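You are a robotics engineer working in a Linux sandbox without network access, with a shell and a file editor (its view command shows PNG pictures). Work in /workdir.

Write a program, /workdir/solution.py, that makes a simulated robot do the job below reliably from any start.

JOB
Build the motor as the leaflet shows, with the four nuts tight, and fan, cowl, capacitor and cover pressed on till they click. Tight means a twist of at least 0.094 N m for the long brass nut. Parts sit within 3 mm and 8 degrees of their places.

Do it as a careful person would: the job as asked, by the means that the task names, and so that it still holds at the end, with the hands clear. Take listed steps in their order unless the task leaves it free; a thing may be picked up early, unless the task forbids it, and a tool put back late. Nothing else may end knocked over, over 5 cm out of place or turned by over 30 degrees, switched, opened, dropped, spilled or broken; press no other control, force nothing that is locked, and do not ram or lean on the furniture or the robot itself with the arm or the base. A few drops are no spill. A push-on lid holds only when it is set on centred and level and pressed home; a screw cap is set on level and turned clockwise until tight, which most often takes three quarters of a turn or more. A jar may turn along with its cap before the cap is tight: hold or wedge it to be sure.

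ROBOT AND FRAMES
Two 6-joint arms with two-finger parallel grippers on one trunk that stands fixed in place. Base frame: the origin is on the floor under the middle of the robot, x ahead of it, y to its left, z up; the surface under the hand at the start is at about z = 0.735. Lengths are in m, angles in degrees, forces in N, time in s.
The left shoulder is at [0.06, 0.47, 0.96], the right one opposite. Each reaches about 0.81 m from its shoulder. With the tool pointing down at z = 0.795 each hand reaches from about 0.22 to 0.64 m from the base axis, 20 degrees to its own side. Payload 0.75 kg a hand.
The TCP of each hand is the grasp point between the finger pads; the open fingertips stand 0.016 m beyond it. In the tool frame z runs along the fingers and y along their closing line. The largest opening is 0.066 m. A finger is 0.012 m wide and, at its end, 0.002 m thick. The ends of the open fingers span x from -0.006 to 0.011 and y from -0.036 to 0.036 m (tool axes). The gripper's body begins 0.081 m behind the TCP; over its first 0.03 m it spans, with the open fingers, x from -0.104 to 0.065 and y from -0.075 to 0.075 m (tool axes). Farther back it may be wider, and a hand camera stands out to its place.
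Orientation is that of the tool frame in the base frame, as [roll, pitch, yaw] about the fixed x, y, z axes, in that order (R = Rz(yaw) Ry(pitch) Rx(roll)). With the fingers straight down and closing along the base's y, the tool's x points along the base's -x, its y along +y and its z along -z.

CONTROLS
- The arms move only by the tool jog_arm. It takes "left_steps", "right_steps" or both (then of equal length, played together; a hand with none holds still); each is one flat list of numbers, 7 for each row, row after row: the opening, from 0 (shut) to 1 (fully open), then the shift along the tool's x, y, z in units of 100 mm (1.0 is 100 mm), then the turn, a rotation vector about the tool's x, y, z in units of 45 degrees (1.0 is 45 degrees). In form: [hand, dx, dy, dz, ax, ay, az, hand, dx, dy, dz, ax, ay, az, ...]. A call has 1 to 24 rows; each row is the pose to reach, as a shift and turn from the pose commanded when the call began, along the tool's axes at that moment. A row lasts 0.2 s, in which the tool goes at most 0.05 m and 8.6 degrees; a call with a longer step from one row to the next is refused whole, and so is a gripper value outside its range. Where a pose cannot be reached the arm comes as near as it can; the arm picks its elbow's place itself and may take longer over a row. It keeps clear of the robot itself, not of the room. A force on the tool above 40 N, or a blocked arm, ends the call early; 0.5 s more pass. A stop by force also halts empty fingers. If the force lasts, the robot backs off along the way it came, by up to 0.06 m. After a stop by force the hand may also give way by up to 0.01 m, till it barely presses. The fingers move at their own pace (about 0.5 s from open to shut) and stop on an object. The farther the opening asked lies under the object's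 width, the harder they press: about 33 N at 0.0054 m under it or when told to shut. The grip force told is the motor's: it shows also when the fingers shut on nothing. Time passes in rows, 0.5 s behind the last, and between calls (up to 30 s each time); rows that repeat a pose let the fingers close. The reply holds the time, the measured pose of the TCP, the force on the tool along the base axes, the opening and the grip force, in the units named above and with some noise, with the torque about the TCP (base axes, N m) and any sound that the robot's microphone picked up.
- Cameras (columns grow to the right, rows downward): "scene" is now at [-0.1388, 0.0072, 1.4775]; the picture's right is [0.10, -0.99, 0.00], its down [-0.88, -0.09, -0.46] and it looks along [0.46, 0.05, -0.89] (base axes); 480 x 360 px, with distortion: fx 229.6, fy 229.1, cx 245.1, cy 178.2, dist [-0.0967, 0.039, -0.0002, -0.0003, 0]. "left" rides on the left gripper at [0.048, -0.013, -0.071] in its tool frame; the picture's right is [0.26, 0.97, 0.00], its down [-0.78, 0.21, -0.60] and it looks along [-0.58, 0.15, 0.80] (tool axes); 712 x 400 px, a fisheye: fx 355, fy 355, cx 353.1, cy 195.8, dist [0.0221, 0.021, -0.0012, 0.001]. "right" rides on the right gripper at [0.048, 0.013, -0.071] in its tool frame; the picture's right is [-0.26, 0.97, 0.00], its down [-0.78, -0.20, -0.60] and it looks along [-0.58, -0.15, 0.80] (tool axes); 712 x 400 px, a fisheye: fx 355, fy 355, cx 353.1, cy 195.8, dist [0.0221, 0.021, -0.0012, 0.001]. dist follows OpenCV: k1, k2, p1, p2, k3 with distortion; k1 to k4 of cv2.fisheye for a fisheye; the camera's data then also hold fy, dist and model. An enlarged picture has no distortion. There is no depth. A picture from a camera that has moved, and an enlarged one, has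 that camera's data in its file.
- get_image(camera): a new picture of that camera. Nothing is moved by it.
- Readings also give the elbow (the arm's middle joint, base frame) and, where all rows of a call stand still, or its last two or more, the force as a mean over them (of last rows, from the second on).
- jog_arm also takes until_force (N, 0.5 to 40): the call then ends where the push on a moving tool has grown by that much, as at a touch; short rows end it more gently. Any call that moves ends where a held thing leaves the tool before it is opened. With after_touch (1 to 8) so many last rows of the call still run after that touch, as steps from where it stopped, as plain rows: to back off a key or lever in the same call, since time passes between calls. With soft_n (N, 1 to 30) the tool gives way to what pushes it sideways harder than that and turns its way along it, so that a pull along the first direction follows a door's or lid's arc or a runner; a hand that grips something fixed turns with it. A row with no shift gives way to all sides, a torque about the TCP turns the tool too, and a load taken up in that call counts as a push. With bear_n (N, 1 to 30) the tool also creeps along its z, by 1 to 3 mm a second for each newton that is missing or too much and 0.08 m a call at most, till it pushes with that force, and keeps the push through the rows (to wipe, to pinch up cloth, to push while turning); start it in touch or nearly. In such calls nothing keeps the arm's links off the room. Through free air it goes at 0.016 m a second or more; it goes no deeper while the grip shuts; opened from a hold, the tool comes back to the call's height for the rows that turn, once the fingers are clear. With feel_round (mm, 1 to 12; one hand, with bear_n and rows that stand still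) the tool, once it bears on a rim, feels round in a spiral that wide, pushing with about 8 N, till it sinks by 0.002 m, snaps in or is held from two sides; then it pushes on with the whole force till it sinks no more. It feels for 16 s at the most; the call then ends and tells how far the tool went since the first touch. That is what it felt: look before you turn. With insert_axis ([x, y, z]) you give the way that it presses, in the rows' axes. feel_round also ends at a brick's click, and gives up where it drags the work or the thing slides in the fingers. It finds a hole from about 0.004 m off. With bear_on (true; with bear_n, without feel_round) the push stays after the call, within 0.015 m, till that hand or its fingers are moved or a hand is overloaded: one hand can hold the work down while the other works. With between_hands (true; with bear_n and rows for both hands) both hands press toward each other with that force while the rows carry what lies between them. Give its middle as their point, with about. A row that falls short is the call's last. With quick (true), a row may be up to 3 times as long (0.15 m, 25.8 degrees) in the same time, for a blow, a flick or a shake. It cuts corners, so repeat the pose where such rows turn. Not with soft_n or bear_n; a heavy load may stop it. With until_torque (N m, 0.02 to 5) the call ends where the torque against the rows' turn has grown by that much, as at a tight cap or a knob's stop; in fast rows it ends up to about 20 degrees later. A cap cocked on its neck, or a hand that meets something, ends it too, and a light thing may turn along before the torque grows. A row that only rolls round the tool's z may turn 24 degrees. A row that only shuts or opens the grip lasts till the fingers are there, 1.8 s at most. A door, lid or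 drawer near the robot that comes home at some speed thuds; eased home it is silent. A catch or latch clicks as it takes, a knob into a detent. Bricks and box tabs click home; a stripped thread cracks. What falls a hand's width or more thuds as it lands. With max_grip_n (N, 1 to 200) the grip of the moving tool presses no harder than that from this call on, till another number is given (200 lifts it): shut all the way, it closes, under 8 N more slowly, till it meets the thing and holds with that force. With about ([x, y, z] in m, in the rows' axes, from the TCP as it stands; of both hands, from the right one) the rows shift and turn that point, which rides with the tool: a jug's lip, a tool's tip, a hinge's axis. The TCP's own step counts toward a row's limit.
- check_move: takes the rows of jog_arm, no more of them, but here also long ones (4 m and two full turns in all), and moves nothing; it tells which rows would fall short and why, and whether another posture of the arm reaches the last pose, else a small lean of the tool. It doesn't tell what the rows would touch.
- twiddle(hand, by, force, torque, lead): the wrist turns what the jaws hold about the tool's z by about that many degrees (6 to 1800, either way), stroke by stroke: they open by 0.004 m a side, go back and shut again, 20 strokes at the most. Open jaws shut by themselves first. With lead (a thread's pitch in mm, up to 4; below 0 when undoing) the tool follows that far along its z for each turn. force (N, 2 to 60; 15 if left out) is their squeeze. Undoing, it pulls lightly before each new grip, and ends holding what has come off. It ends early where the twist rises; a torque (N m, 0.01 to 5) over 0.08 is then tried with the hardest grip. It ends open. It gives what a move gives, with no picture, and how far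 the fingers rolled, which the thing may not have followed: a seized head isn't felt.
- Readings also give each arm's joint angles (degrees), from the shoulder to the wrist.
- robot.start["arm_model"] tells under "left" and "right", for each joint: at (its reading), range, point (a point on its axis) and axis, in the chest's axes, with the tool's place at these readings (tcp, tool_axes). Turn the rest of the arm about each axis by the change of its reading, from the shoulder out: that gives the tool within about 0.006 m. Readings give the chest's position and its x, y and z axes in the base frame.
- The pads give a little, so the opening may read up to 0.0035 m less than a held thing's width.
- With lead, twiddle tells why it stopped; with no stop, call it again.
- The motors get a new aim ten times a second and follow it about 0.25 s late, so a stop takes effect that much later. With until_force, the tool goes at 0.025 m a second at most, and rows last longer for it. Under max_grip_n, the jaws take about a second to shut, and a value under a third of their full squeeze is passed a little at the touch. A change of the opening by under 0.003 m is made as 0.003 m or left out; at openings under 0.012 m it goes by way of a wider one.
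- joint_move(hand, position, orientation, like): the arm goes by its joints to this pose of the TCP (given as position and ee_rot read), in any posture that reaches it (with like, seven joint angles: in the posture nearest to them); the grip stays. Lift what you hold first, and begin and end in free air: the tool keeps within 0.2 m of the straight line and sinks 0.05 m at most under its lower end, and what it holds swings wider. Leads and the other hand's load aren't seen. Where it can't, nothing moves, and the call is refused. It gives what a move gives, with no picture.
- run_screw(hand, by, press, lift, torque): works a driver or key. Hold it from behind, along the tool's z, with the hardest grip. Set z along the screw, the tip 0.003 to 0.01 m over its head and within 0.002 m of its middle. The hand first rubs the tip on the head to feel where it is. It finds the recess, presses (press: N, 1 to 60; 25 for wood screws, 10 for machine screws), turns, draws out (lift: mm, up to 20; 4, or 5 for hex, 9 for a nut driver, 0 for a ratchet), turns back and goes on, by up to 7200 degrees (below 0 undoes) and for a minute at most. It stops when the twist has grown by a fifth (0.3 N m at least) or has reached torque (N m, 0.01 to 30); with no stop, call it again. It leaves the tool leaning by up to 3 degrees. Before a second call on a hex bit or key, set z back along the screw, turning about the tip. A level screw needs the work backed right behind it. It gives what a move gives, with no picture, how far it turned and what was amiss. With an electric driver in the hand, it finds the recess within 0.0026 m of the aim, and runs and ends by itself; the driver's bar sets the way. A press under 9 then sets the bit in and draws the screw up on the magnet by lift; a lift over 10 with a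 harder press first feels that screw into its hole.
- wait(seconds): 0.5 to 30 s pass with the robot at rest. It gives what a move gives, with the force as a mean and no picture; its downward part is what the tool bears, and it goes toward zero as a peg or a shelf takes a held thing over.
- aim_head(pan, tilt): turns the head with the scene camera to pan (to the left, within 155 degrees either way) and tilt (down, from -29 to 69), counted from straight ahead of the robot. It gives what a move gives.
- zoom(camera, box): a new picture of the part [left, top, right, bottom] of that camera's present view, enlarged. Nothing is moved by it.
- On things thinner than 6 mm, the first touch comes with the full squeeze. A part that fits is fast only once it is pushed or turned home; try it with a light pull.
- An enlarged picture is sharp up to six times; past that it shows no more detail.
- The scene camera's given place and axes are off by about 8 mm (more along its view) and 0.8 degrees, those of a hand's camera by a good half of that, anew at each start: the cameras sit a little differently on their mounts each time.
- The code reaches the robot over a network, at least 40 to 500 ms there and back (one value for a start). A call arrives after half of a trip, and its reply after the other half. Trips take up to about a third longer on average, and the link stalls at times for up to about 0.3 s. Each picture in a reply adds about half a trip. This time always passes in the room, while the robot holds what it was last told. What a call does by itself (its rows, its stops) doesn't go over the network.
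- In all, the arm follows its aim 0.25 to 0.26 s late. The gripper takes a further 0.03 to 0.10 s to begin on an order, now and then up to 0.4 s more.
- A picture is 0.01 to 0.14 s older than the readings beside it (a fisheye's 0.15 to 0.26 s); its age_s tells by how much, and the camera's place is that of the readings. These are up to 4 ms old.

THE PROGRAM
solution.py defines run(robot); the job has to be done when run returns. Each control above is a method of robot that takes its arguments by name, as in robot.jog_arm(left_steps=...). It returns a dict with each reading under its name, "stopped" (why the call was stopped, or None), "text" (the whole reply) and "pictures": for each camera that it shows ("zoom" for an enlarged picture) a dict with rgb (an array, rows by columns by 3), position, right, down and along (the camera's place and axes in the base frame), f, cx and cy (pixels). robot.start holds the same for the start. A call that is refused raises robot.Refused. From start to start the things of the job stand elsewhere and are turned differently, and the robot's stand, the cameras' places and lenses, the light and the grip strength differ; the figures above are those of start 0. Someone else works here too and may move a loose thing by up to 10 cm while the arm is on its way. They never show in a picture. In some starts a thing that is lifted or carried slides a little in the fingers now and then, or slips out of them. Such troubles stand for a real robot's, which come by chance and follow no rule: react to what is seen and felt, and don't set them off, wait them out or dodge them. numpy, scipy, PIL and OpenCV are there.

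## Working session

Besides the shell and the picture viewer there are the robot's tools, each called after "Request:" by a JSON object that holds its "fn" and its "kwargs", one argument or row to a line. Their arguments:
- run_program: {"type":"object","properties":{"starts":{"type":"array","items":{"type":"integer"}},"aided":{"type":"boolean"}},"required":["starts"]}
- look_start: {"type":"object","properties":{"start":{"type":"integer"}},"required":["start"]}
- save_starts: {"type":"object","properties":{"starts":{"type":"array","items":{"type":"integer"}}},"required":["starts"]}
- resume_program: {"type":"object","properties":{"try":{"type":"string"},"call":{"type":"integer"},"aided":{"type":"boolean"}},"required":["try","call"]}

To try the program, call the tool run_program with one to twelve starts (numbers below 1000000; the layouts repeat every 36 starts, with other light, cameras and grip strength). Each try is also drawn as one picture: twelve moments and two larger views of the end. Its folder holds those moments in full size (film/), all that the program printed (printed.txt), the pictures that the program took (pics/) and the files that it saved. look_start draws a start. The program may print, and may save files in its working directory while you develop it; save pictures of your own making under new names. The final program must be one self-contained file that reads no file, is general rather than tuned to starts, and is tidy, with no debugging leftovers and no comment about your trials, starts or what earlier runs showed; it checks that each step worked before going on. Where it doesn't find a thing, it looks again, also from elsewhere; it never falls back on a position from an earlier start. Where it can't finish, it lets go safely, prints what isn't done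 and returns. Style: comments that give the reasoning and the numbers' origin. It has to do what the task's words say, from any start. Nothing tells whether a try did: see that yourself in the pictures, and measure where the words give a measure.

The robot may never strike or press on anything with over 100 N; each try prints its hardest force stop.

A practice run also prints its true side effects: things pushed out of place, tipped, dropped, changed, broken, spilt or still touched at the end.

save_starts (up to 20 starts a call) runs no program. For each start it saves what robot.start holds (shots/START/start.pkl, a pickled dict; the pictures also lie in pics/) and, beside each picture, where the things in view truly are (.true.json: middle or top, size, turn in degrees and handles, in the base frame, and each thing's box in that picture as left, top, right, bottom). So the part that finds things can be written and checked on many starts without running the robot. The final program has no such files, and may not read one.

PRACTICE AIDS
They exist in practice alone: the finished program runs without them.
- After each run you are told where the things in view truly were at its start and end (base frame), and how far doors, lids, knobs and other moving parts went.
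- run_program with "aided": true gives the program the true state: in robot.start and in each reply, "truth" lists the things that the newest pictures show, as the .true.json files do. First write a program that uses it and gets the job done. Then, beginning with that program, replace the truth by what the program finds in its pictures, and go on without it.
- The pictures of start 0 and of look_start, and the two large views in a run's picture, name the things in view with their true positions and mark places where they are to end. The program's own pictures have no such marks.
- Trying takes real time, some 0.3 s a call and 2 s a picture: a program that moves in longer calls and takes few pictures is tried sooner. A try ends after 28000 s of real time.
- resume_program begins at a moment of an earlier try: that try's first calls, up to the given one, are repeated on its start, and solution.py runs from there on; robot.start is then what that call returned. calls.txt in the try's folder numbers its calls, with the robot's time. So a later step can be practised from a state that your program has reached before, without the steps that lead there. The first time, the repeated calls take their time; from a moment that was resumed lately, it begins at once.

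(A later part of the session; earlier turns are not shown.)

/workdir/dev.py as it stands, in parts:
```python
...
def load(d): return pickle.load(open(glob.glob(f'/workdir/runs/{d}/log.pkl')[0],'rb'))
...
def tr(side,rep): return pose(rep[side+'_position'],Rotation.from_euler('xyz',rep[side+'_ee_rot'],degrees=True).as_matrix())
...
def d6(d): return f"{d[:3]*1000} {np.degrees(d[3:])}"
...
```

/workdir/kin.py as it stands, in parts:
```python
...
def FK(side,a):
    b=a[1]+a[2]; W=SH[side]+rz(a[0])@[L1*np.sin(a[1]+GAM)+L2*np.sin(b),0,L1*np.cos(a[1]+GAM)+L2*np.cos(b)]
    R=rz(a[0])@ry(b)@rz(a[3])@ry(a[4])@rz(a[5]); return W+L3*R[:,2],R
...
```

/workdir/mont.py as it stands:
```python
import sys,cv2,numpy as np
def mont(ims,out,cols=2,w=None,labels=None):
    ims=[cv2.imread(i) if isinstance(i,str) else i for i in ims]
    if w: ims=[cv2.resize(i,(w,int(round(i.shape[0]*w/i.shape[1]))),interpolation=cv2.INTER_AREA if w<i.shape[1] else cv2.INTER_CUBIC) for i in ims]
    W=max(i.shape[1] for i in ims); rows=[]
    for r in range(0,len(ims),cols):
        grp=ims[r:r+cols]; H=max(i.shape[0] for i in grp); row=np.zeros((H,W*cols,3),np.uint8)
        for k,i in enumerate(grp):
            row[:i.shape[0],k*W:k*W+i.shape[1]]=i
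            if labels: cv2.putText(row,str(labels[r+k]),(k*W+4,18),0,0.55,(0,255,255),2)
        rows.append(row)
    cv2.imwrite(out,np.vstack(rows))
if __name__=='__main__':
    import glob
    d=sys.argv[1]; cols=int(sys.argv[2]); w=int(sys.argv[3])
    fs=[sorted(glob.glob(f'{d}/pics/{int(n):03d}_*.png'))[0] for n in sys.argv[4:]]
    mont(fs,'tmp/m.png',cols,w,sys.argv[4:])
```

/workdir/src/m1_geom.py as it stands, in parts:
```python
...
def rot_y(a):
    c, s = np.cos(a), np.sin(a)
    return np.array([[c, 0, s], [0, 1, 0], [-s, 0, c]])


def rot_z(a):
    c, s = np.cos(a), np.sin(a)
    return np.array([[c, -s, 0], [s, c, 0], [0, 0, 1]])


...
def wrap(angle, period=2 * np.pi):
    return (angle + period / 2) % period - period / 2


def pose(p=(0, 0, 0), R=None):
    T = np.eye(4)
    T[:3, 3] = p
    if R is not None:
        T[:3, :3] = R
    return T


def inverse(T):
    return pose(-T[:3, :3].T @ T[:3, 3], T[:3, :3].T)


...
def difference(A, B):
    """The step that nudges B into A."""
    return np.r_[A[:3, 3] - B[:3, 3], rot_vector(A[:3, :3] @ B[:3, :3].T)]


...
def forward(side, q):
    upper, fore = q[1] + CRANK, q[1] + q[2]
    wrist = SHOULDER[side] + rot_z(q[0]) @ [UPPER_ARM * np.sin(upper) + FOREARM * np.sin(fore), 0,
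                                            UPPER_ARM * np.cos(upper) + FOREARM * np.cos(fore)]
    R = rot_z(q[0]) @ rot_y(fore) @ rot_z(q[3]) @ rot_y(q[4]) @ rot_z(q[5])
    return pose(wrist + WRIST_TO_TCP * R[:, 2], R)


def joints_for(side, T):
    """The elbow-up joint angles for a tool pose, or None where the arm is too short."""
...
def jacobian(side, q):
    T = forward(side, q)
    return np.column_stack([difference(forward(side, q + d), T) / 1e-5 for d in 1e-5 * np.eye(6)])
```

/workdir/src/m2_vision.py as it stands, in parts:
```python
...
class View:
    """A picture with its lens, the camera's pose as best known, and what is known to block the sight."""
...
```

View /workdir/tmp/m1.png

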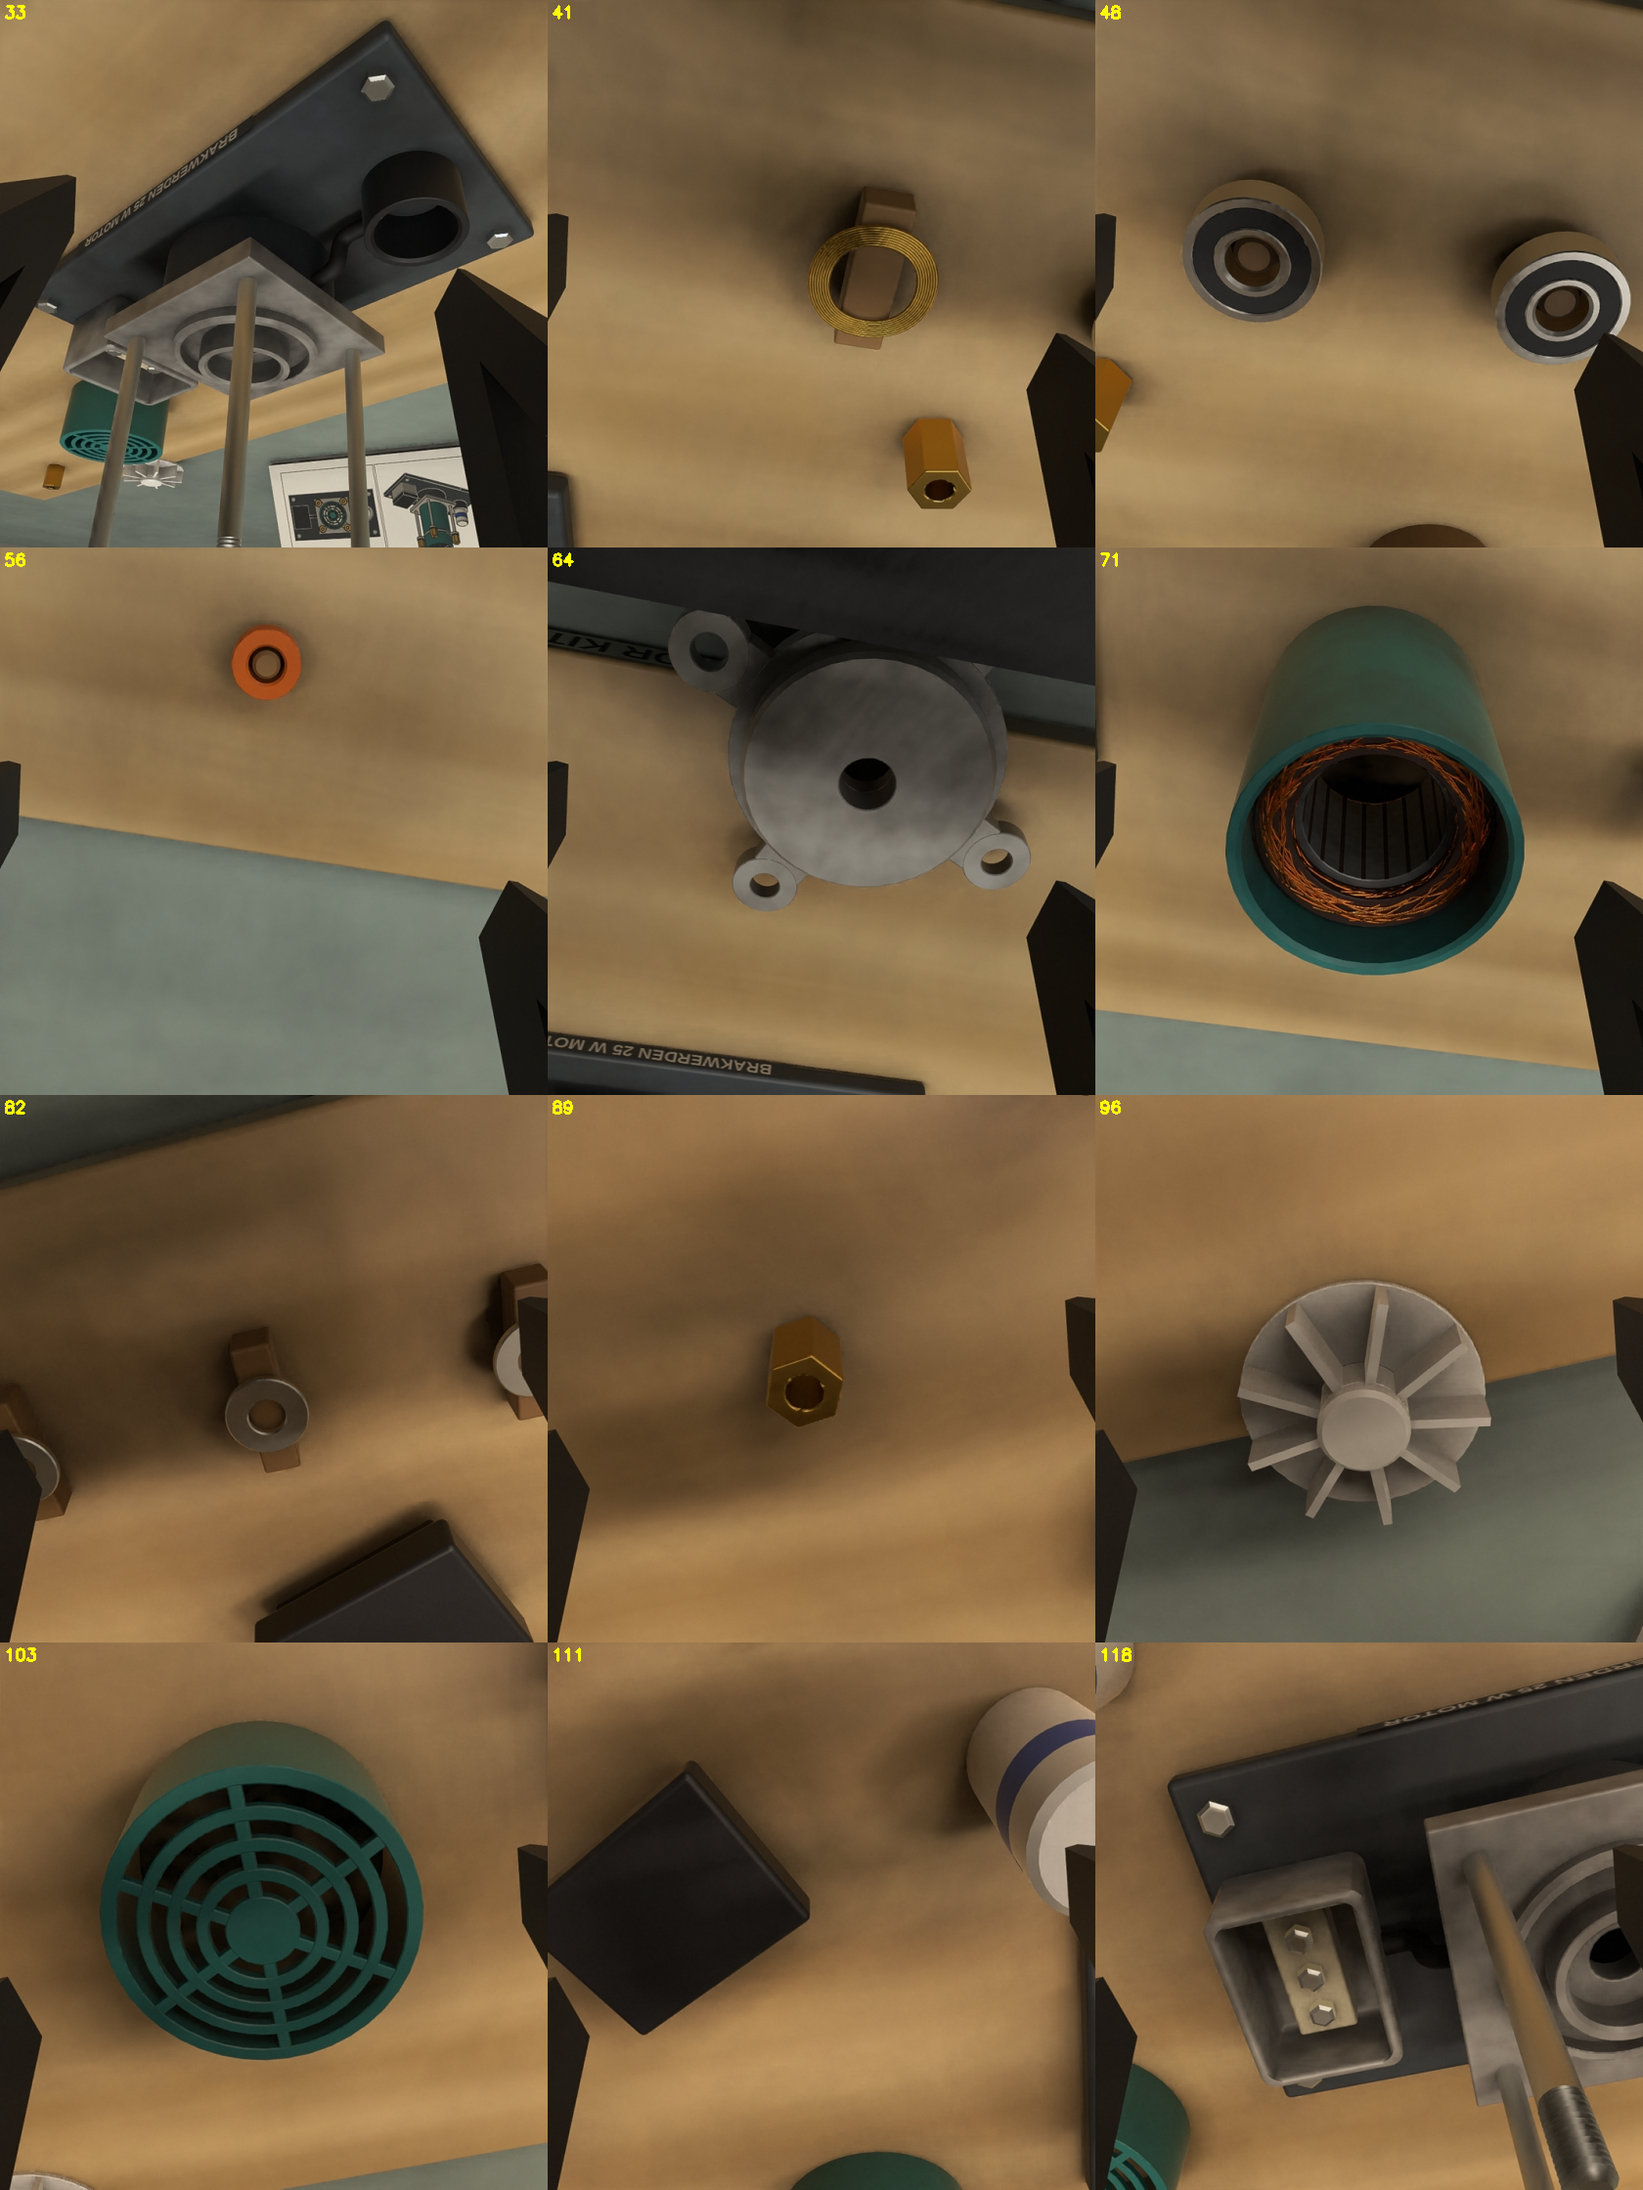

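View /workdir/tmp/m.png

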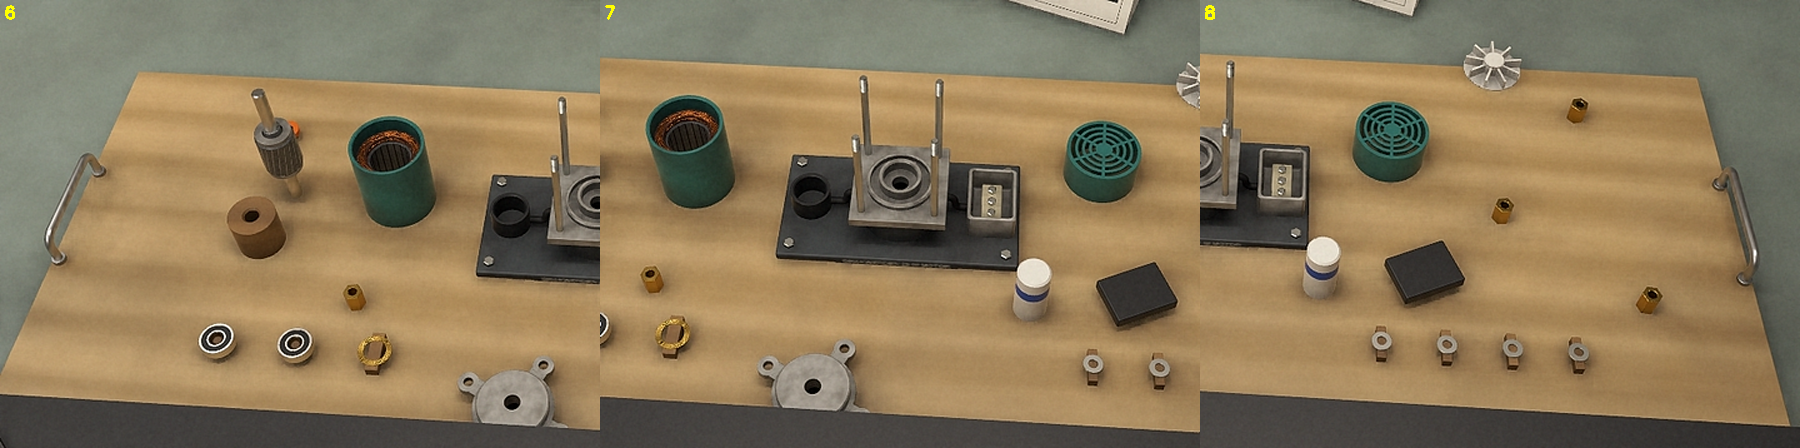

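```bash
cd /workdir; cat > kfit.py <<'EOF'
from dev import *
rows=pickle.load(open('tmp/kerr.pkl','rb'))
G={}
for key,s,m,ag,qr,true,read,f in rows:
    if ag>0.55 and (m=='zoom' or True): G.setdefault((key[0],s),[]).append((key[1],m,joints_for(s,read),true,read,ag))
for k,v in G.items():
    # unique postures: prefer zoom
    u=[]
    for x in v:
        j=[i for i,y in enumerate(u) if np.abs(y[2]-x[2]).max()<0.06]
        if not j: u.append(x)
        elif x[1]=='zoom': u[j[0]]=x
    G[k]=u; print(k,len(v),len(u))
def frames(side,q):
    up,fo=q[1]+CRANK,q[1]+q[2]; S=SHOULDER[side]; Z=rot_z(q[0])
    E=S+Z@[UPPER_ARM*np.sin(up),0,UPPER_ARM*np.cos(up)]; W=E+Z@[FOREARM*np.sin(fo),0,FOREARM*np.cos(fo)]
    R3=Z@rot_y(fo); R4=R3@rot_z(q[3]); R5=R4@rot_y(q[4]); R6=R5@rot_z(q[5])
    return S,E,W,[UP,Z[:,1],Z[:,1],R3[:,2],R4[:,1],R5[:,2]],R6
def grav(side,q):
    S,E,W,ax,R=frames(side,q); hand=W+0.09*R[:,2]-0.015*R[:,0]
    ms=[(0.8,(S+E)/2,1),(0.7,(E+W)/2,2),(0.9,hand,5)]; pts=[S,S,E,W,W,W]
    return np.array([sum(m*np.cross(c-pts[j],[0,0,-9.81])@ax[j] for m,c,l in ms if j<=l) for j in range(6)])
def model(side,q,P):
    dq=P.get('dq',np.zeros(6))+P.get('g',np.zeros(6))*grav(side,q)+P.get('sc',np.zeros(6))*(q-[0,.6,1,0,1.2,0])+P.get('s',np.zeros(6))*np.sin(q)+P.get('c',np.zeros(6))*np.cos(q)
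    T=forward(side,q+dq)
    if 'tool' in P: T=T@pose(P['tool'][:3],rot(P['tool'][3:]))
    if 'base' in P:
        R=rot(P['base'][3:]); T=pose(SHOULDER[side]+P['base'][:3]+R@(T[:3,3]-SHOULDER[side]),R@T[:3,:3])
    return T
PR=dict(dq=np.full(6,3*DEG),g=np.array([0,.3,.6,2,2,2])*DEG+1e-9,sc=np.full(6,.03),s=np.full(6,1*DEG),c=np.full(6,1*DEG),tool=np.r_[[.002]*3,[1*DEG]*3],base=np.r_[[.004]*3,[.6*DEG]*3])
sig=np.r_[[.3*MM]*3,[.15*DEG]*3]
def solve(side,data,names):
    def un(x): return {n:x[6*i:6*i+6]*PR[n] for i,n in enumerate(names)}
    def res(x): P=un(x); return np.r_[np.concatenate([difference(model(side,d[2],P),d[3])/sig for d in data]),x]
    r=least_squares(res,np.zeros(6*len(names))); return un(r.x)
if __name__=='__main__':
  for names in (['dq'],['dq','tool'],['dq','base'],['dq','g'],['dq','sc'],['dq','tool','base'],['dq','tool','g'],['dq','tool','sc'],['dq','tool','base','g'],['dq','tool','base','sc'],['dq','tool','base','g','sc'],['dq','tool','base','g','s','c']):
    E=[];L=[]
    for (n,s),data in G.items():
        if len(data)<5: continue
        P=solve(s,data,names); E+=[difference(model(s,d[2],P),d[3]) for d in data]
        for i in range(0,len(data),2):
            P=solve(s,data[:i]+data[i+1:],names); L.append(difference(model(s,data[i][2],P),data[i][3]))
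    print(names,'fit',d6(np.sqrt(np.mean(np.square(E),0))),'loo',d6(np.sqrt(np.mean(np.square(L),0))))
EOF
time python3 kfit.py
```

```text
('006_start0', 'left') 20 8
('006_start0', 'right') 20 8
('006_start12', 'left') 14 7
('006_start12', 'right') 16 8
('006_start15', 'right') 24 8
('006_start5', 'right') 21 7
['dq'] fit [0.65 0.59 0.65] [0.36 0.33 0.19] loo [0.82 0.66 0.93] [0.38 0.4  0.21]
['dq', 'tool'] fit [0.42 0.55 0.59] [0.29 0.3  0.18] loo [0.68 0.56 0.85] [0.32 0.42 0.21]
['dq', 'base'] fit [0.44 0.36 0.43] [0.12 0.19 0.09] loo [0.82 0.55 1.  ] [0.17 0.35 0.09]
['dq', 'g'] fit [0.51 0.42 0.65] [0.33 0.33 0.19] loo [0.87 0.72 1.49] [0.39 0.36 0.22]
['dq', 'sc'] fit [0.42 0.42 0.66] [0.33 0.29 0.21] loo [0.77 0.78 1.21] [0.4  0.39 0.25]
['dq', 'tool', 'base'] fit [0.23 0.2  0.38] [0.06 0.15 0.04] loo [0.66 0.34 0.88] [0.13 0.34 0.06]
['dq', 'tool', 'g'] fit [0.3  0.35 0.6 ] [0.29 0.25 0.16] loo [0.68 0.53 1.39] [0.32 0.33 0.21]
['dq', 'tool', 'sc'] fit [0.26 0.32 0.55] [0.29 0.25 0.19] loo [0.69 0.61 1.2 ] [0.35 0.37 0.28]
['dq', 'tool', 'base', 'g'] fit [0.23 0.21 0.37] [0.06 0.13 0.04] loo [0.73 0.34 0.99] [0.14 0.33 0.06]
['dq', 'tool', 'base', 'sc'] fit [0.22 0.22 0.35] [0.07 0.13 0.05] loo [0.67 0.36 0.93] [0.16 0.35 0.06]
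['dq', 'tool', 'base', 'g', 'sc'] fit [0.21 0.23 0.34] [0.06 0.13 0.04] loo [0.68 0.41 1.  ] [0.15 0.34 0.07]
['dq', 'tool', 'base', 'g', 's', 'c'] fit [0.2  0.22 0.33] [0.07 0.13 0.04] loo [0.7  0.44 1.  ] [0.17 0.34 0.07]
real	1m43.209s
user	1m43.262s
sys	0m0.052s
```

```bash
cd /workdir; cat > kfit2.py <<'EOF'
from kfit import *
for (n,s),data in G.items():
    P=solve(s,data,['dq','tool','base'])
    print(n,s,'dq',np.degrees(P['dq']),'tool',d6(P['tool']),'base',d6(P['base']))
    for d in data: print('   ',d[0],d[1][:3],round(d[5],2),np.degrees(d[2]).round(0),d6(difference(model(s,d[2],P),d[3])))
EOF
python3 kfit2.py | tail -n +7
```

```text
006_start0 left dq [-0.88  0.26  0.17  3.53 -2.1   1.53] tool [-0.6   0.18 -0.37] [-0.02 -0.12  0.17] base [-6.02 -4.57 -1.83] [ 0.13 -0.35 -0.04]
    24 zoo 0.91 [-52.  40.  52.  -0.  90.  -0.] [-0.04 -0.07  0.05] [-0.06 -0.01 -0.03]
    47 zoo 0.88 [-51.  20.  88.  -0.  55.   0.] [0.06 0.14 0.04] [-0.04 -0.01 -0.01]
    50 zoo 0.87 [-51.   5. 127.  -2.  10.   2.] [ 0.17  0.25 -0.  ] [ 0.13 -0.02  0.11]
    53 zoo 0.87 [-62.  22.  85.  23.  62. -64.] [-0.19 -0.12  0.33] [-0.09  0.   -0.08]
    56 zoo 0.9 [-41.  23.  84. -23.  62.  65.] [-0.12 -0.08 -0.14] [ 0.02  0.01 -0.01]
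    60 zoo 0.84 [ -46.   22.   87.  -20.   48. -139.] [0.09 0.15 0.  ] [-0.03  0.01  0.01]
    63 zoo 0.88 [ -43.   18.  103.  -60.   30. -101.] [ 0.2  -0.26 -0.08] [ 0.04  0.04 -0.  ]
    66 zoo 0.83 [-39.  27.  82. -42.  62. -96.] [-0.15  0.02 -0.19] [0.   0.01 0.  ]
006_start0 right dq [-0.26 -0.09 -0.11  0.99 -0.06 -2.55] tool [-0.52  0.27  0.9 ] [-0.   -0.17 -0.28] base [-1.08 -0.87 -0.6 ] [ 0.01  0.   -0.01]
    79 zoo 0.83 [58. 47. 38.  0. 96.  1.] [-0.03  0.05  0.02] [-0.    0.02  0.  ]
    102 zoo 0.91 [58. 37. 61.  0. 65.  0.] [ 0.06 -0.03 -0.07] [-0.01  0.01 -0.01]
    105 zoo 0.79 [ 58.  18. 108.  -0.  15.  -0.] [-0.    0.05 -0.02] [-0.03  0.01  0.04]
    108 zoo 0.88 [ 67.  40.  56. -21.  72.  58.] [0.   0.01 0.03] [ 0.05 -0.02 -0.02]
    111 zoo 0.92 [ 48.  40.  55.  21.  73. -58.] [-0.    0.   -0.05] [-0.01 -0.02 -0.01]
    115 zoo 0.9 [ 52.  40.  59.  17.  59. 144.] [-0.06  0.08 -0.1 ] [-0.    0.01 -0.  ]
    118 zoo 0.89 [ 50.  32.  81.  47.  34. 116.] [ 0.03 -0.14  0.1 ] [-0.01  0.02  0.02]
    121 zoo 0.87 [ 47.  46.  50.  38.  72. 107.] [ 0.01 -0.02  0.1 ] [-0.02 -0.01  0.01]
006_start12 left dq [-0.92  0.06  0.47  3.67  0.34  0.88] tool [-0.21 -0.16 -1.08] [-0.02 -0.12  0.1 ] base [ 1.78 -3.68 -0.54] [ 0.25 -0.28 -0.04]
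    4 zoo 0.86 [-50.  43.  48.  -0.  71.  -0.] [-0.17  0.08 -0.32] [-0.03 -0.05 -0.01]
    7 zoo 0.83 [-51.  28.  93.  -0.  22.   0.] [ 0.02 -0.02  0.15] [0.   0.06 0.06]
    10 zoo 0.86 [-59.  46.  44.  20.  77. -56.] [ 0.18 -0.06  0.14] [-0.02 -0.    0.03]
    13 zoo 0.89 [-41.  46.  43. -20.  77.  56.] [0.01 0.03 0.08] [ 0.01  0.01 -0.03]
    17 zoo 0.86 [ -46.   47.   44.  -16.   65. -147.] [ 0.12 -0.32 -0.22] [-0.01 -0.01 -0.02]
    20 zoo 0.87 [ -44.   45.   58.  -38.   41. -128.] [-0.12  0.18  0.08] [-0.01 -0.    0.  ]
    23 zoo 0.87 [ -40.   48.   45.  -37.   74. -108.] [-0.05  0.12  0.08] [ 0.   -0.03 -0.04]
006_start12 right dq [-0.02 -0.33 -0.11  0.07  1.59 -2.91] tool [-0.37 -0.1   0.63] [-0.27  0.   -0.32] base [ 4.54 -0.18 -0.47] [ 0.25  0.47 -0.  ]
    36 zoo 0.85 [44. 42. 47.  0. 92.  0.] [ 0.07 -0.   -0.04] [ 0.02  0.05 -0.  ]
    39 zoo 0.92 [44. 34. 66. -0. 63.  0.] [-0.03  0.15  0.12] [-0.01 -0.02  0.  ]
    42 zoo 0.8 [ 44.  16. 112.   0.  14.  -0.] [ 0.11 -0.14 -0.1 ] [-0.08 -0.05 -0.05]
    45 zoo 0.89 [ 54.  36.  62. -21.  70.  60.] [-0.16 -0.01  0.26] [-0.02 -0.02  0.01]
    48 zoo 0.93 [ 35.  36.  61.  21.  70. -59.] [-0.05  0.09 -0.26] [ 0.03  0.04 -0.03]
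    52 zoo 0.9 [ 39.  36.  64.  17.  56. 144.] [ 0.05 -0.09 -0.06] [-0.02 -0.   -0.01]
    55 zoo 0.9 [ 36.  29.  85.  50.  33. 113.] [ 0.05 -0.01  0.25] [-0.02 -0.01 -0.02]
    58 zoo 0.87 [ 33.  42.  57.  39.  69. 104.] [-0.05  0.01 -0.16] [ 0.04  0.   -0.  ]
006_start15 right dq [-1.01 -0.52  0.18  3.64 -0.08  1.77] tool [-0.43 -0.43  0.82] [ 0.04 -0.11  0.2 ] base [ 0.55 -3.48 -0.3 ] [ 0.29  0.38 -0.04]
    4 zoo 0.87 [44. 39. 52. -0. 90.  0.] [-0.   -0.02  0.01] [ 0.03 -0.02  0.03]
    27 zoo 0.85 [44. 19. 89.  0. 54. -0.] [ 0.02  0.1  -0.03] [-0.   -0.01  0.02]
    50 zoo 0.76 [ 44.   5. 127.  -1.  10.   1.] [-0.02  0.07 -0.03] [-0.07  0.03 -0.02]
    53 zoo 0.85 [ 55.  21.  85. -23.  62.  65.] [ 0.13  0.07 -0.09] [ 0.05 -0.04  0.  ]
    56 zoo 0.9 [ 33.  22.  85.  23.  62. -65.] [ 0.   -0.19  0.07] [-0.04  0.   -0.02]
    60 zoo 0.88 [ 38.  22.  88.  20.  48. 139.] [-0.11  0.11 -0.08] [-0.01  0.02  0.03]
    63 zoo 0.89 [ 35.  17. 104.  60.  30. 100.] [-0.01 -0.05 -0.09] [-0.    0.03 -0.03]
    66 zoo 0.86 [31. 26. 83. 42. 62. 95.] [-0.03 -0.07  0.24] [-0.01 -0.01  0.  ]
006_start5 right dq [ 0.4  -2.51  0.34 -2.55 -1.29 -0.33] tool [-0.87  0.16  2.04] [ 0.2  -0.07 -0.04] base [-7.09  5.07 -1.1 ] [-0.61  2.08  0.02]
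    4 zoo 0.9 [41. 40. 53. -0. 68.  0.] [ 0.92 -0.49  0.99] [0.05 0.33 0.07]
    27 zoo 0.78 [ 41.  22. 103.   0.  17.  -0.] [-0.77  0.54  0.3 ] [-0.04  0.27  0.14]
    50 get 0.66 [ 50.  44.  48. -20.  76.  57.] [-0.44 -0.34 -2.09] [-0.22 -0.9  -0.09]
    53 zoo 0.92 [ 32.  44.  47.  20.  76. -57.] [0.06 0.57 0.23] [-0.14  0.04 -0.  ]
    57 zoo 0.86 [ 36.  45.  47.  16.  64. 146.] [ 0.52 -0.55  0.48] [0.17 0.13 0.03]
    60 zoo 0.88 [ 34.  37.  72.  43.  37. 121.] [-0.45  0.16  0.07] [ 0.1  -0.02  0.11]
    63 zoo 0.85 [ 30.  46.  48.  38.  72. 107.] [0.21 0.08 0.03] [0.14 0.03 0.06]
```

```bash
cd /workdir
cat > stiff.py <<'EOF'
from kfit import frames
from dev import *
for n in (0,12,15,5):
  log=load(f'006_start{n}')
  for side in ('left','right'):
    R=[];prev=None
    for m,k,r in log:
        if 'cmd' in r and r['cmd'][0]==side:
            q=joints_for(side,tr(side,r)); 
            if q is None: continue
            c=r['cmd'][1]; tau=jacobian(side,q).T@np.r_[r[side+'_contact_force'],r[side+'_ft_torque']]
            S,E,W,ax,Rt=frames(side,q); g=lambda v,j:np.cross(v,[0,0,-1])@ax[j]
            R.append((q,wrap(q-c),tau,np.zeros(6) if prev is None else q-prev,[g(E-S,1),g(W-E,1),g(Rt[:,2],1),g(Rt[:,2],3),g(Rt[:,2],4)],m)); prev=q
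    if len(R)<20: continue
    q,e,tau,dq,g=[np.array([r[i] for r in R]) for i in range(5)]; mm=np.array([r[5] for r in R])
    print(n,side,len(R))
    for j in range(6):
        G={0:[],1:[0,1,2],2:[1,2],3:[3],4:[4],5:[]}[j]
        ok=mm!='joint_move'
        A=np.c_[e[:,j],np.ones(len(e)),g[:,G]][ok]; x=np.linalg.lstsq(A,tau[ok,j],rcond=None)[0]
        mv=(np.abs(dq[:,j])>0.5*DEG)&ok; B=np.c_[-np.sign(dq[:,j]),np.ones(len(e)),g[:,G]][mv]; y=np.linalg.lstsq(B,np.degrees(e[mv,j]),rcond=None)[0]
        print('  j',j,'tau~e',x,'sd %.3f'%np.std(A@x-tau[ok,j]),'| e~',y,'sd %.3f'%np.std(B@y-np.degrees(e[mv,j])),mv.sum())
EOF
python3 stiff.py | tail -n +7
```

```text
0 left 32
  j 0 tau~e [16.77  0.12] sd 0.330 | e~ [ 0.22 -0.05] sd 0.188 16
  j 1 tau~e [-0.6  -0.22  0.79  0.71  0.43] sd 0.482 | e~ [ 0.79 -2.67  3.66 11.11  0.83] sd 0.223 14
  j 2 tau~e [99.04  1.72 -7.87 -1.37] sd 0.640 | e~ [ 0.43 -0.6   2.83  0.53] sd 0.353 18
  j 3 tau~e [ 2.93  0.01 -0.05] sd 0.117 | e~ [-0.01 -0.19  0.82] sd 0.423 16
  j 4 tau~e [-71.66  -0.08  -0.28] sd 0.726 | e~ [ 0.25  0.16 -0.23] sd 0.263 17
  j 5 tau~e [ 2.59 -0.01] sd 0.031 | e~ [0.24 0.14] sd 0.539 17
0 right 32
  j 0 tau~e [7.63 0.07] sd 0.372 | e~ [0.24 0.02] sd 0.169 16
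  j 1 tau~e [-13.33   3.36   0.65 -10.35   0.46] sd 0.477 | e~ [ 0.74  1.14  3.2  -2.12  0.03] sd 0.186 15
  j 2 tau~e [55.78  1.09 -6.62 -0.29] sd 0.924 | e~ [0.51 0.12 1.97 0.2 ] sd 0.415 18
  j 3 tau~e [3.47 0.06 0.13] sd 0.107 | e~ [ 0.17 -0.07  0.28] sd 0.145 14
  j 4 tau~e [-9.99 -0.25 -0.29] sd 0.938 | e~ [-0.01 -0.18  0.5 ] sd 0.322 18
  j 5 tau~e [4.46 0.01] sd 0.031 | e~ [ 0.44 -0.01] sd 0.209 16
15 right 48
  j 0 tau~e [13.34  0.07] sd 0.299 | e~ [ 0.17 -0.01] sd 0.083 24
  j 1 tau~e [ 7.88 -0.55  0.73  1.56  0.1 ] sd 0.453 | e~ [ 0.79 -1.05  4.3   4.87  0.14] sd 0.139 22
  j 2 tau~e [101.84   4.44 -16.48  -2.68] sd 0.608 | e~ [ 0.42 -1.01  4.62  0.82] sd 0.282 25
  j 3 tau~e [4.3  0.03 0.02] sd 0.107 | e~ [ 0.14 -0.03  0.32] sd 0.204 24
  j 4 tau~e [-62.48   0.1   -0.17] sd 0.618 | e~ [ 0.22  0.14 -0.05] sd 0.270 25
  j 5 tau~e [5.2  0.01] sd 0.035 | e~ [0.14 0.03] sd 0.304 27
5 right 47
  j 0 tau~e [20.9   0.04] sd 0.293 | e~ [ 0.15 -0.03] sd 0.148 24
  j 1 tau~e [19.39 -2.9  -0.07  8.66  1.03] sd 0.491 | e~ [ 0.85  3.03  5.08 -9.98 -0.35] sd 0.442 20
  j 2 tau~e [12.53 -4.89 14.24  2.26] sd 0.952 | e~ [ 0.31 -4.63 18.24  0.57] sd 0.790 23
  j 3 tau~e [-1.14  0.01  0.11] sd 0.092 | e~ [0.26 0.09 0.96] sd 0.396 24
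  j 4 tau~e [-0.95 -0.08  0.35] sd 0.743 | e~ [ 0.17 -0.01  0.43] sd 0.465 25
  j 5 tau~e [ 1.61 -0.  ] sd 0.034 | e~ [ 0.44 -0.07] sd 0.473 24
```

```bash
cd /workdir; cat > st2.py <<'EOF'
from dev import *
log=load('006_start15'); side='right'; prev=None
for i,(m,k,r) in enumerate(log[:50]):
    if 'cmd' in r and r['cmd'][0]==side:
        q=joints_for(side,tr(side,r)); c=r['cmd'][1]; w=np.r_[r[side+'_contact_force'],r[side+'_ft_torque']]; tau=jacobian(side,q).T@w
        print(i,m[:4],'e',np.degrees(wrap(q-c)),'F',w,'tau',tau,'%.1f'%r['time_s'])
print(log[7][2]['text'])
EOF
python3 st2.py
```

```text
2 join e [ 0.36  0.91  0.13 -0.22 -0.02  0.27] F [ 2.4   0.3   0.8   0.01 -0.04 -0.02] tau [ 0.01 -0.05 -0.81  0.03 -0.52  0.02] 3.6
3 jog_ e [-0.04  0.97 -0.05 -0.1   0.68  0.15] F [-4.2  -5.2  -1.7   0.   -0.07 -0.06] tau [-0.49  0.93  1.83 -0.21  1.26  0.06] 6.8
6 jog_ e [0.01 2.27 0.48 0.16 0.66 0.29] F [ 0.    1.7  -2.1  -0.01  0.05 -0.08] tau [ 0.62  1.2   0.49  0.29 -0.15  0.08] 8.1
7 jog_ e [-0.21  0.79 -0.12 -0.01  0.33 -0.33] F [-1.6  -1.6   0.7  -0.03 -0.03  0.04] tau [ 0.02 -0.35  0.26 -0.05  0.45 -0.04] 9.4
8 wait e [-0.19  0.77 -0.04 -0.01  0.27 -0.3 ] F [-0.1   0.8   0.6  -0.01 -0.04  0.01] tau [ 0.35 -0.35 -0.3   0.09 -0.12 -0.01] 10.5
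9 wait e [-0.19  0.83 -0.09 -0.01  0.36 -0.3 ] F [ 0.2  -1.    0.3  -0.01 -0.03  0.03] tau [-0.43 -0.17  0.01 -0.2   0.1  -0.03] 12.6
11 jog_ e [-0.15  0.38  0.17 -0.18 -0.24 -0.11] F [ 0.   -0.2   0.5   0.04 -0.03  0.03] tau [-0.04 -0.3  -0.15 -0.02 -0.01 -0.03] 13.7
12 jog_ e [0.18 2.24 0.73 0.21 0.22 0.26] F [ 1.    0.1  -1.6   0.02  0.03 -0.08] tau [-0.41  0.83  0.3  -0.09 -0.17  0.08] 14.9
13 wait e [0.18 2.25 0.49 0.21 0.26 0.16] F [ 0.4   0.8  -1.8   0.04 -0.01 -0.07] tau [ 0.08  0.89  0.3   0.08 -0.22  0.07] 16.0
14 wait e [0.16 2.12 0.58 0.21 0.1  0.24] F [ 0.5   0.7  -0.9   0.03 -0.01 -0.02] tau [ 0.06  0.43  0.05  0.05 -0.21  0.02] 18.1
16 jog_ e [ 0.21  0.29  1.38 -0.44 -0.49  0.35] F [-5.   -4.1  -1.6   0.04 -0.03 -0.06] tau [0.13 0.94 1.77 0.05 1.22 0.06] 19.0
17 jog_ e [-0.12  2.37 -0.17  0.09  0.4  -0.23] F [ 5.5   5.4   0.2  -0.01  0.03  0.02] tau [ 0.05 -0.26 -1.68  0.03 -1.51 -0.02] 20.2
18 wait e [-0.13  2.35 -0.15  0.09  0.4  -0.24] F [ 3.6   3.   -0.6   0.05 -0.02  0.05] tau [-0.13  0.16 -0.87 -0.05 -0.99 -0.05] 21.3
19 wait e [-0.11  2.35 -0.22  0.09  0.47 -0.23] F [ 3.7   2.2  -0.1   0.02  0.    0.09] tau [-0.43 -0.06 -0.88 -0.19 -0.85 -0.09] 23.3
21 jog_ e [-0.02  2.25 -0.21  0.29  0.35 -0.13] F [ 4.9   6.2   1.3  -0.03  0.02  0.03] tau [ 0.46 -0.75 -2.03  0.12 -1.54 -0.03] 24.2
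22 jog_ e [ 0.28  0.61  0.79 -0.19 -0.1   0.27] F [-4.3  -3.7  -1.5   0.04 -0.06 -0.07] tau [0.12 0.8  1.56 0.06 1.05 0.07] 25.4
23 wait e [ 0.29  0.67  0.67 -0.19 -0.04  0.28] F [-4.9  -3.4  -1.1   0.   -0.02 -0.04] tau [0.48 0.64 1.54 0.19 1.15 0.04] 26.5
24 wait e [ 0.28  0.75  0.51 -0.19  0.04  0.26] F [-3.9  -4.2  -1.    0.02 -0.04 -0.05] tau [-0.2   0.56  1.45 -0.07  1.1   0.05] 28.6
26 jog_ e [ 0.08  1.75  0.06  0.3   0.39 -0.3 ] F [ 3.    3.9  -0.3  -0.07  0.05 -0.01] tau [ 0.34  0.14 -1.19  0.1  -0.82  0.01] 30.4
29 jog_ e [0.17 1.83 0.84 0.2  0.58 0.14] F [ 0.7   0.7  -1.6   0.    0.03 -0.05] tau [-0.01  0.86  0.37  0.05 -0.03  0.05] 31.6
30 jog_ e [-0.23  0.13  0.66 -0.11 -0.48 -0.26] F [ 0.2  -0.2   2.1   0.02  0.    0.07] tau [-0.07 -1.06 -0.76 -0.05 -0.16 -0.06] 32.8
31 wait e [-0.23  0.34  0.82  0.1  -0.25 -0.29] F [-1.3  -1.3  -0.2   0.   -0.04  0.04] tau [ 0.02  0.09  0.55 -0.04  0.33 -0.05] 33.9
32 wait e [-0.21  0.35  0.84  0.09 -0.29 -0.27] F [-1.3  -0.1   0.4   0.01 -0.02  0.03] tau [ 0.44 -0.21  0.12  0.12  0.14 -0.03] 36.0
34 jog_ e [-0.13  0.33  0.15 -0.34 -0.1   0.07] F [-0.5  -0.1   1.2   0.03 -0.04  0.03] tau [ 0.17 -0.61 -0.31  0.04 -0.02 -0.03] 37.1
35 jog_ e [0.23 1.75 1.08 0.18 0.07 0.39] F [ 0.6   0.9  -1.1   0.08  0.02 -0.06] tau [ 0.05  0.48  0.03  0.12 -0.18  0.08] 38.3
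36 wait e [0.18 1.73 0.92 0.24 0.14 0.21] F [ 0.    0.8  -1.2   0.05  0.   -0.06] tau [ 0.22  0.55  0.22  0.15 -0.07  0.07] 39.4
37 wait e [0.18 1.69 0.87 0.2  0.14 0.33] F [ 0.3   1.   -1.6   0.02  0.01 -0.05] tau [ 0.2   0.77  0.28  0.12 -0.09  0.05] 41.5
39 jog_ e [ 0.19  0.26  1.28 -0.29 -0.3   0.47] F [-3.6  -2.5  -1.3   0.04 -0.03  0.  ] tau [0.29 0.7  1.63 0.08 0.86 0.  ] 42.5
40 jog_ e [-0.2   1.8   0.09 -0.03  0.4   0.1 ] F [ 2.8   2.9  -0.9  -0.05  0.02  0.01] tau [ 0.08  0.42 -0.78 -0.   -0.66 -0.02] 43.6
41 wait e [-0.19  1.73  0.25  0.09  0.22  0.04] F [ 2.9   3.    0.3  -0.05 -0.01 -0.04] tau [ 0.03 -0.21 -1.26 -0.   -0.78  0.02] 44.7
42 wait e [-0.2   1.71  0.26  0.13  0.23 -0.09] F [ 2.5   2.8  -0.7  -0.05  0.01 -0.05] tau [ 0.09  0.32 -0.78  0.03 -0.63  0.04] 46.8
44 jog_ e [-0.2   1.86 -0.07  0.49  0.35 -0.52] F [ 3.    3.5  -0.8  -0.05  0.02  0.01] tau [ 0.16  0.4  -0.96  0.01 -0.76 -0.02] 47.7
45 jog_ e [ 0.21  0.24  1.16 -0.08 -0.2   0.23] F [-3.7  -2.6  -0.1   0.04 -0.03 -0.04] tau [0.32 0.05 1.24 0.14 0.8  0.04] 48.9
46 wait e [ 0.19  0.3   1.05  0.05 -0.15  0.13] F [-2.9  -2.8   0.    0.   -0.03 -0.07] tau [-0.06  0.03  1.11  0.    0.74  0.06] 50.0
47 wait e [ 0.17  0.34  0.95  0.06 -0.09  0.11] F [-2.2  -3.5  -0.8   0.03 -0.04  0.02] tau [-0.46  0.4   1.35 -0.17  0.76 -0.02] 52.1
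49 jog_ e [ 0.21  1.34 -0.1  -0.61  0.66  0.99] F [ 2.3   2.4  -1.2  -0.04  0.04  0.01] tau [ 0.06  0.36 -0.72 -0.   -0.32 -0.01] 53.8
time_s: 9.4
left_position: [0.3294, 0.4485, 1.0447]
left_ee_rot: [-180.0, -1.1, 179.7]
left_contact_force: [1.9, -0.7, 1.1]
left_ft_torque: [-0.02, 0.03, 0.02]
left_gripper_width: 0.0661
left_finger_force: 0.1
left_joint angles: [4.5, -15.9, 0.0, 109.8, 0.1, 87.2, 4.2]
left_elbow: [0.0351, 0.4721, 1.2649]
right_position: [0.4428, -0.102, 0.9503]
right_ee_rot: [-180.0, -1.0, -135.8]
right_contact_force: [-1.6, -1.6, 0.7]
right_ft_torque: [-0.03, -0.03, 0.04]
right_gripper_width: 0.0661
right_finger_force: 0.1
right_joint angles: [43.9, 38.8, 0.0, 52.4, 0.0, 89.8, -0.4]
right_elbow: [0.2291, -0.3071, 1.1561]
right joints allow a turn about the tool's z of: [170.0, -170.0]
chest position: [0.0, -0.0001, 0.9601]
chest axes: [[1.0, 0.0, 0.0], [0.0, 1.0, 0.0], [0.0, 0.0, 1.0]]
head pan, tilt: [-12.1, 61.5]
```

```bash
cd /workdir; python3 - <<'EOF'
from dev import *
import base1
D,T,items=pickle.load(open('tmp/base1.pkl','rb')); print({k:round(v,2) for k,v in D.items()})
log=load('006_start15'); r=log[4][2]; print({k:v for k,v in list(r['pictures'].values())[0].items() if k!='rgb'}); print(r.keys())
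for s in ('left','right'):
    N=[inverse(tr(s,r))@View(r['pictures'][s]).given for n in (0,12,15,5) for m,k,r in load(f'006_start{n}') if m in('get_image','start') and s in r['pictures']]
    d=np.array([difference(x,np.eye(4)) for x in N]); np.set_printoptions(precision=3); print(s,len(N),d6(d.mean(0)),d6(d.std(0)))
print(log[0][2]['pictures']['scene']['position'], [ (m,k) for m,k,r in load('005_start8')[:12]])
EOF
```

```text
{'px': np.float64(49.98), 'py': 95, 'pz': np.float64(8.08), 'pr': np.float64(2.25), 'f': np.float64(36.85), 'fz': np.float64(41.63), 'fz0': np.float64(33.98), 'fr': np.float64(0.3), 'rs': np.float64(28.01), 'rr': np.float64(2.9), 'rz': np.float64(131.86), 'tr': np.float64(2.0), 'so': np.float64(25.37), 'si': np.float64(23.61), 'sz': np.float64(46.73), 'bo': np.float64(16.27), 'bi': np.float64(13.11), 'bz': np.float64(51.16), 'ho': np.float64(6.53), 'hz': np.float64(41.75), 'cy': np.float64(71.97), 'co': np.float64(15.83), 'ci': np.float64(13.81), 'cz': np.float64(27.83), 'ty': np.float64(-69.83), 'tx': np.float64(24.97), 'tw': np.float64(18.94), 'tz': np.float64(34.02), 'tt': np.float64(3.0), 'trr': np.float64(1.4), 'bx': np.float64(40.07), 'by': np.float64(84.61), 'bzz': np.float64(11.04), 'br': np.float64(3.75)}
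{'position': array([ 0.4 , -0.12,  1.02]), 'right': array([-0.49,  0.87, -0.01]), 'down': array([0.71, 0.4 , 0.57]), 'along': array([ 0.51,  0.27, -0.82]), 'f': 355.0, 'cx': 353.1, 'cy': 195.8, 'fy': 355.0, 'dist': array([ 0.02,  0.02, -0.  ,  0.  ]), 'model': 'fisheye', 'age_s': 0.199}
dict_keys(['stopped', 'text', 'taken', 'truth', 'pictures', 'real'])Traceback (most recent call last):
  File "<stdin>", line 6, in <module>
  File "/workdir/dev.py", line 10, in tr
    def tr(side,rep): return pose(rep[side+'_position'],Rotation.from_euler('xyz',rep[side+'_ee_rot'],degrees=True).as_matrix())
                                  ~~~^^^^^^^^^^^^^^^^^^
KeyError: 'left_position'
```

```bash
cd /workdir; python3 - <<'EOF'
from dev import *
np.set_printoptions(precision=5)
S=[pickle.load(open(f'shots/{n}/start.pkl','rb')) for n in range(20)]
print({k:v for k,v in S[0]['pictures']['left'].items() if k!='rgb'})
for s in ('left','right'):
    N=[inverse(tr(s,r))@View(r['pictures'][s]).given for r in S]
    d=np.array([difference(x,np.eye(4)) for x in N]); print(s,len(N),d6(d.mean(0)),d6(d.std(0)))
print(np.array([r['pictures']['scene']['position'] for r in S])[:8]); print([ (r['chest position'],r['head pan, tilt']) for r in S[:8]])
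print([round(r['pictures']['left']['f']) for r in S],[round(r['pictures']['scene']['f']) for r in S])
print(load('006_start15')[4][2]['taken'])
print([(m,k) for m,k,r in load('005_start8')[:10] if m!='jog_arm'])
EOF
```

```text
{'position': array([0.2233, 0.0894, 1.1369]), 'right': array([-0.2533,  0.9672,  0.0223]), 'down': array([0.7829, 0.1914, 0.5919]), 'along': array([ 0.5682,  0.1674, -0.8057]), 'f': 355.0, 'cx': 353.1, 'cy': 195.8, 'fy': 355.0, 'dist': array([ 0.0221,  0.021 , -0.0012,  0.001 ]), 'model': 'fisheye', 'age_s': 0.211}
left 20 [ 48.0864  -12.74437 -71.9064 ] [-31.15704 -24.01612  72.43656] [0.16883 0.1969  0.22107] [0.06594 0.05326 0.06526]
right 20 [ 48.06076  12.73997 -70.48463] [-25.68956 -33.39069 100.79226] [0.28633 0.17906 0.29332] [0.0772  0.07446 0.05724]
[[-0.1388  0.0072  1.4775]
 [-0.1227  0.0109  1.4959]
 [-0.1315  0.0079  1.4846]
 [-0.1232 -0.0012  1.4942]
 [-0.1156 -0.0149  1.5087]
 [-0.113  -0.0022  1.5117]
 [-0.1294  0.0015  1.4864]
 [-0.1299 -0.0067  1.4862]]
[([-0.0, 0.0001, 0.96], [6.0, 62.5]), ([-0.0001, -0.0, 0.9599], [7.3, 48.8]), ([0.0001, 0.0001, 0.96], [6.0, 56.8]), ([0.0001, 0.0001, 0.9598], [-0.8, 49.9]), ([-0.0001, 0.0001, 0.9601], [-9.3, 40.6]), ([0.0, 0.0001, 0.96], [-1.4, 38.7]), ([-0.0001, 0.0001, 0.9601], [1.1, 55.4]), ([0.0001, 0.0002, 0.9599], [-4.9, 55.6])]
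[355, 355, 355, 355, 355, 355, 355, 355, 355, 355, 355, 355, 355, 355, 355, 355, 355, 355, 355, 355] [230, 239, 221, 198, 257, 201, 268, 264, 245, 262, 256, 208, 198, 209, 219, 230, 252, 215, 262, 267]

[('start', {}), ('wait', {'seconds': 1}), ('get_image', {'camera': 'left'})]
```

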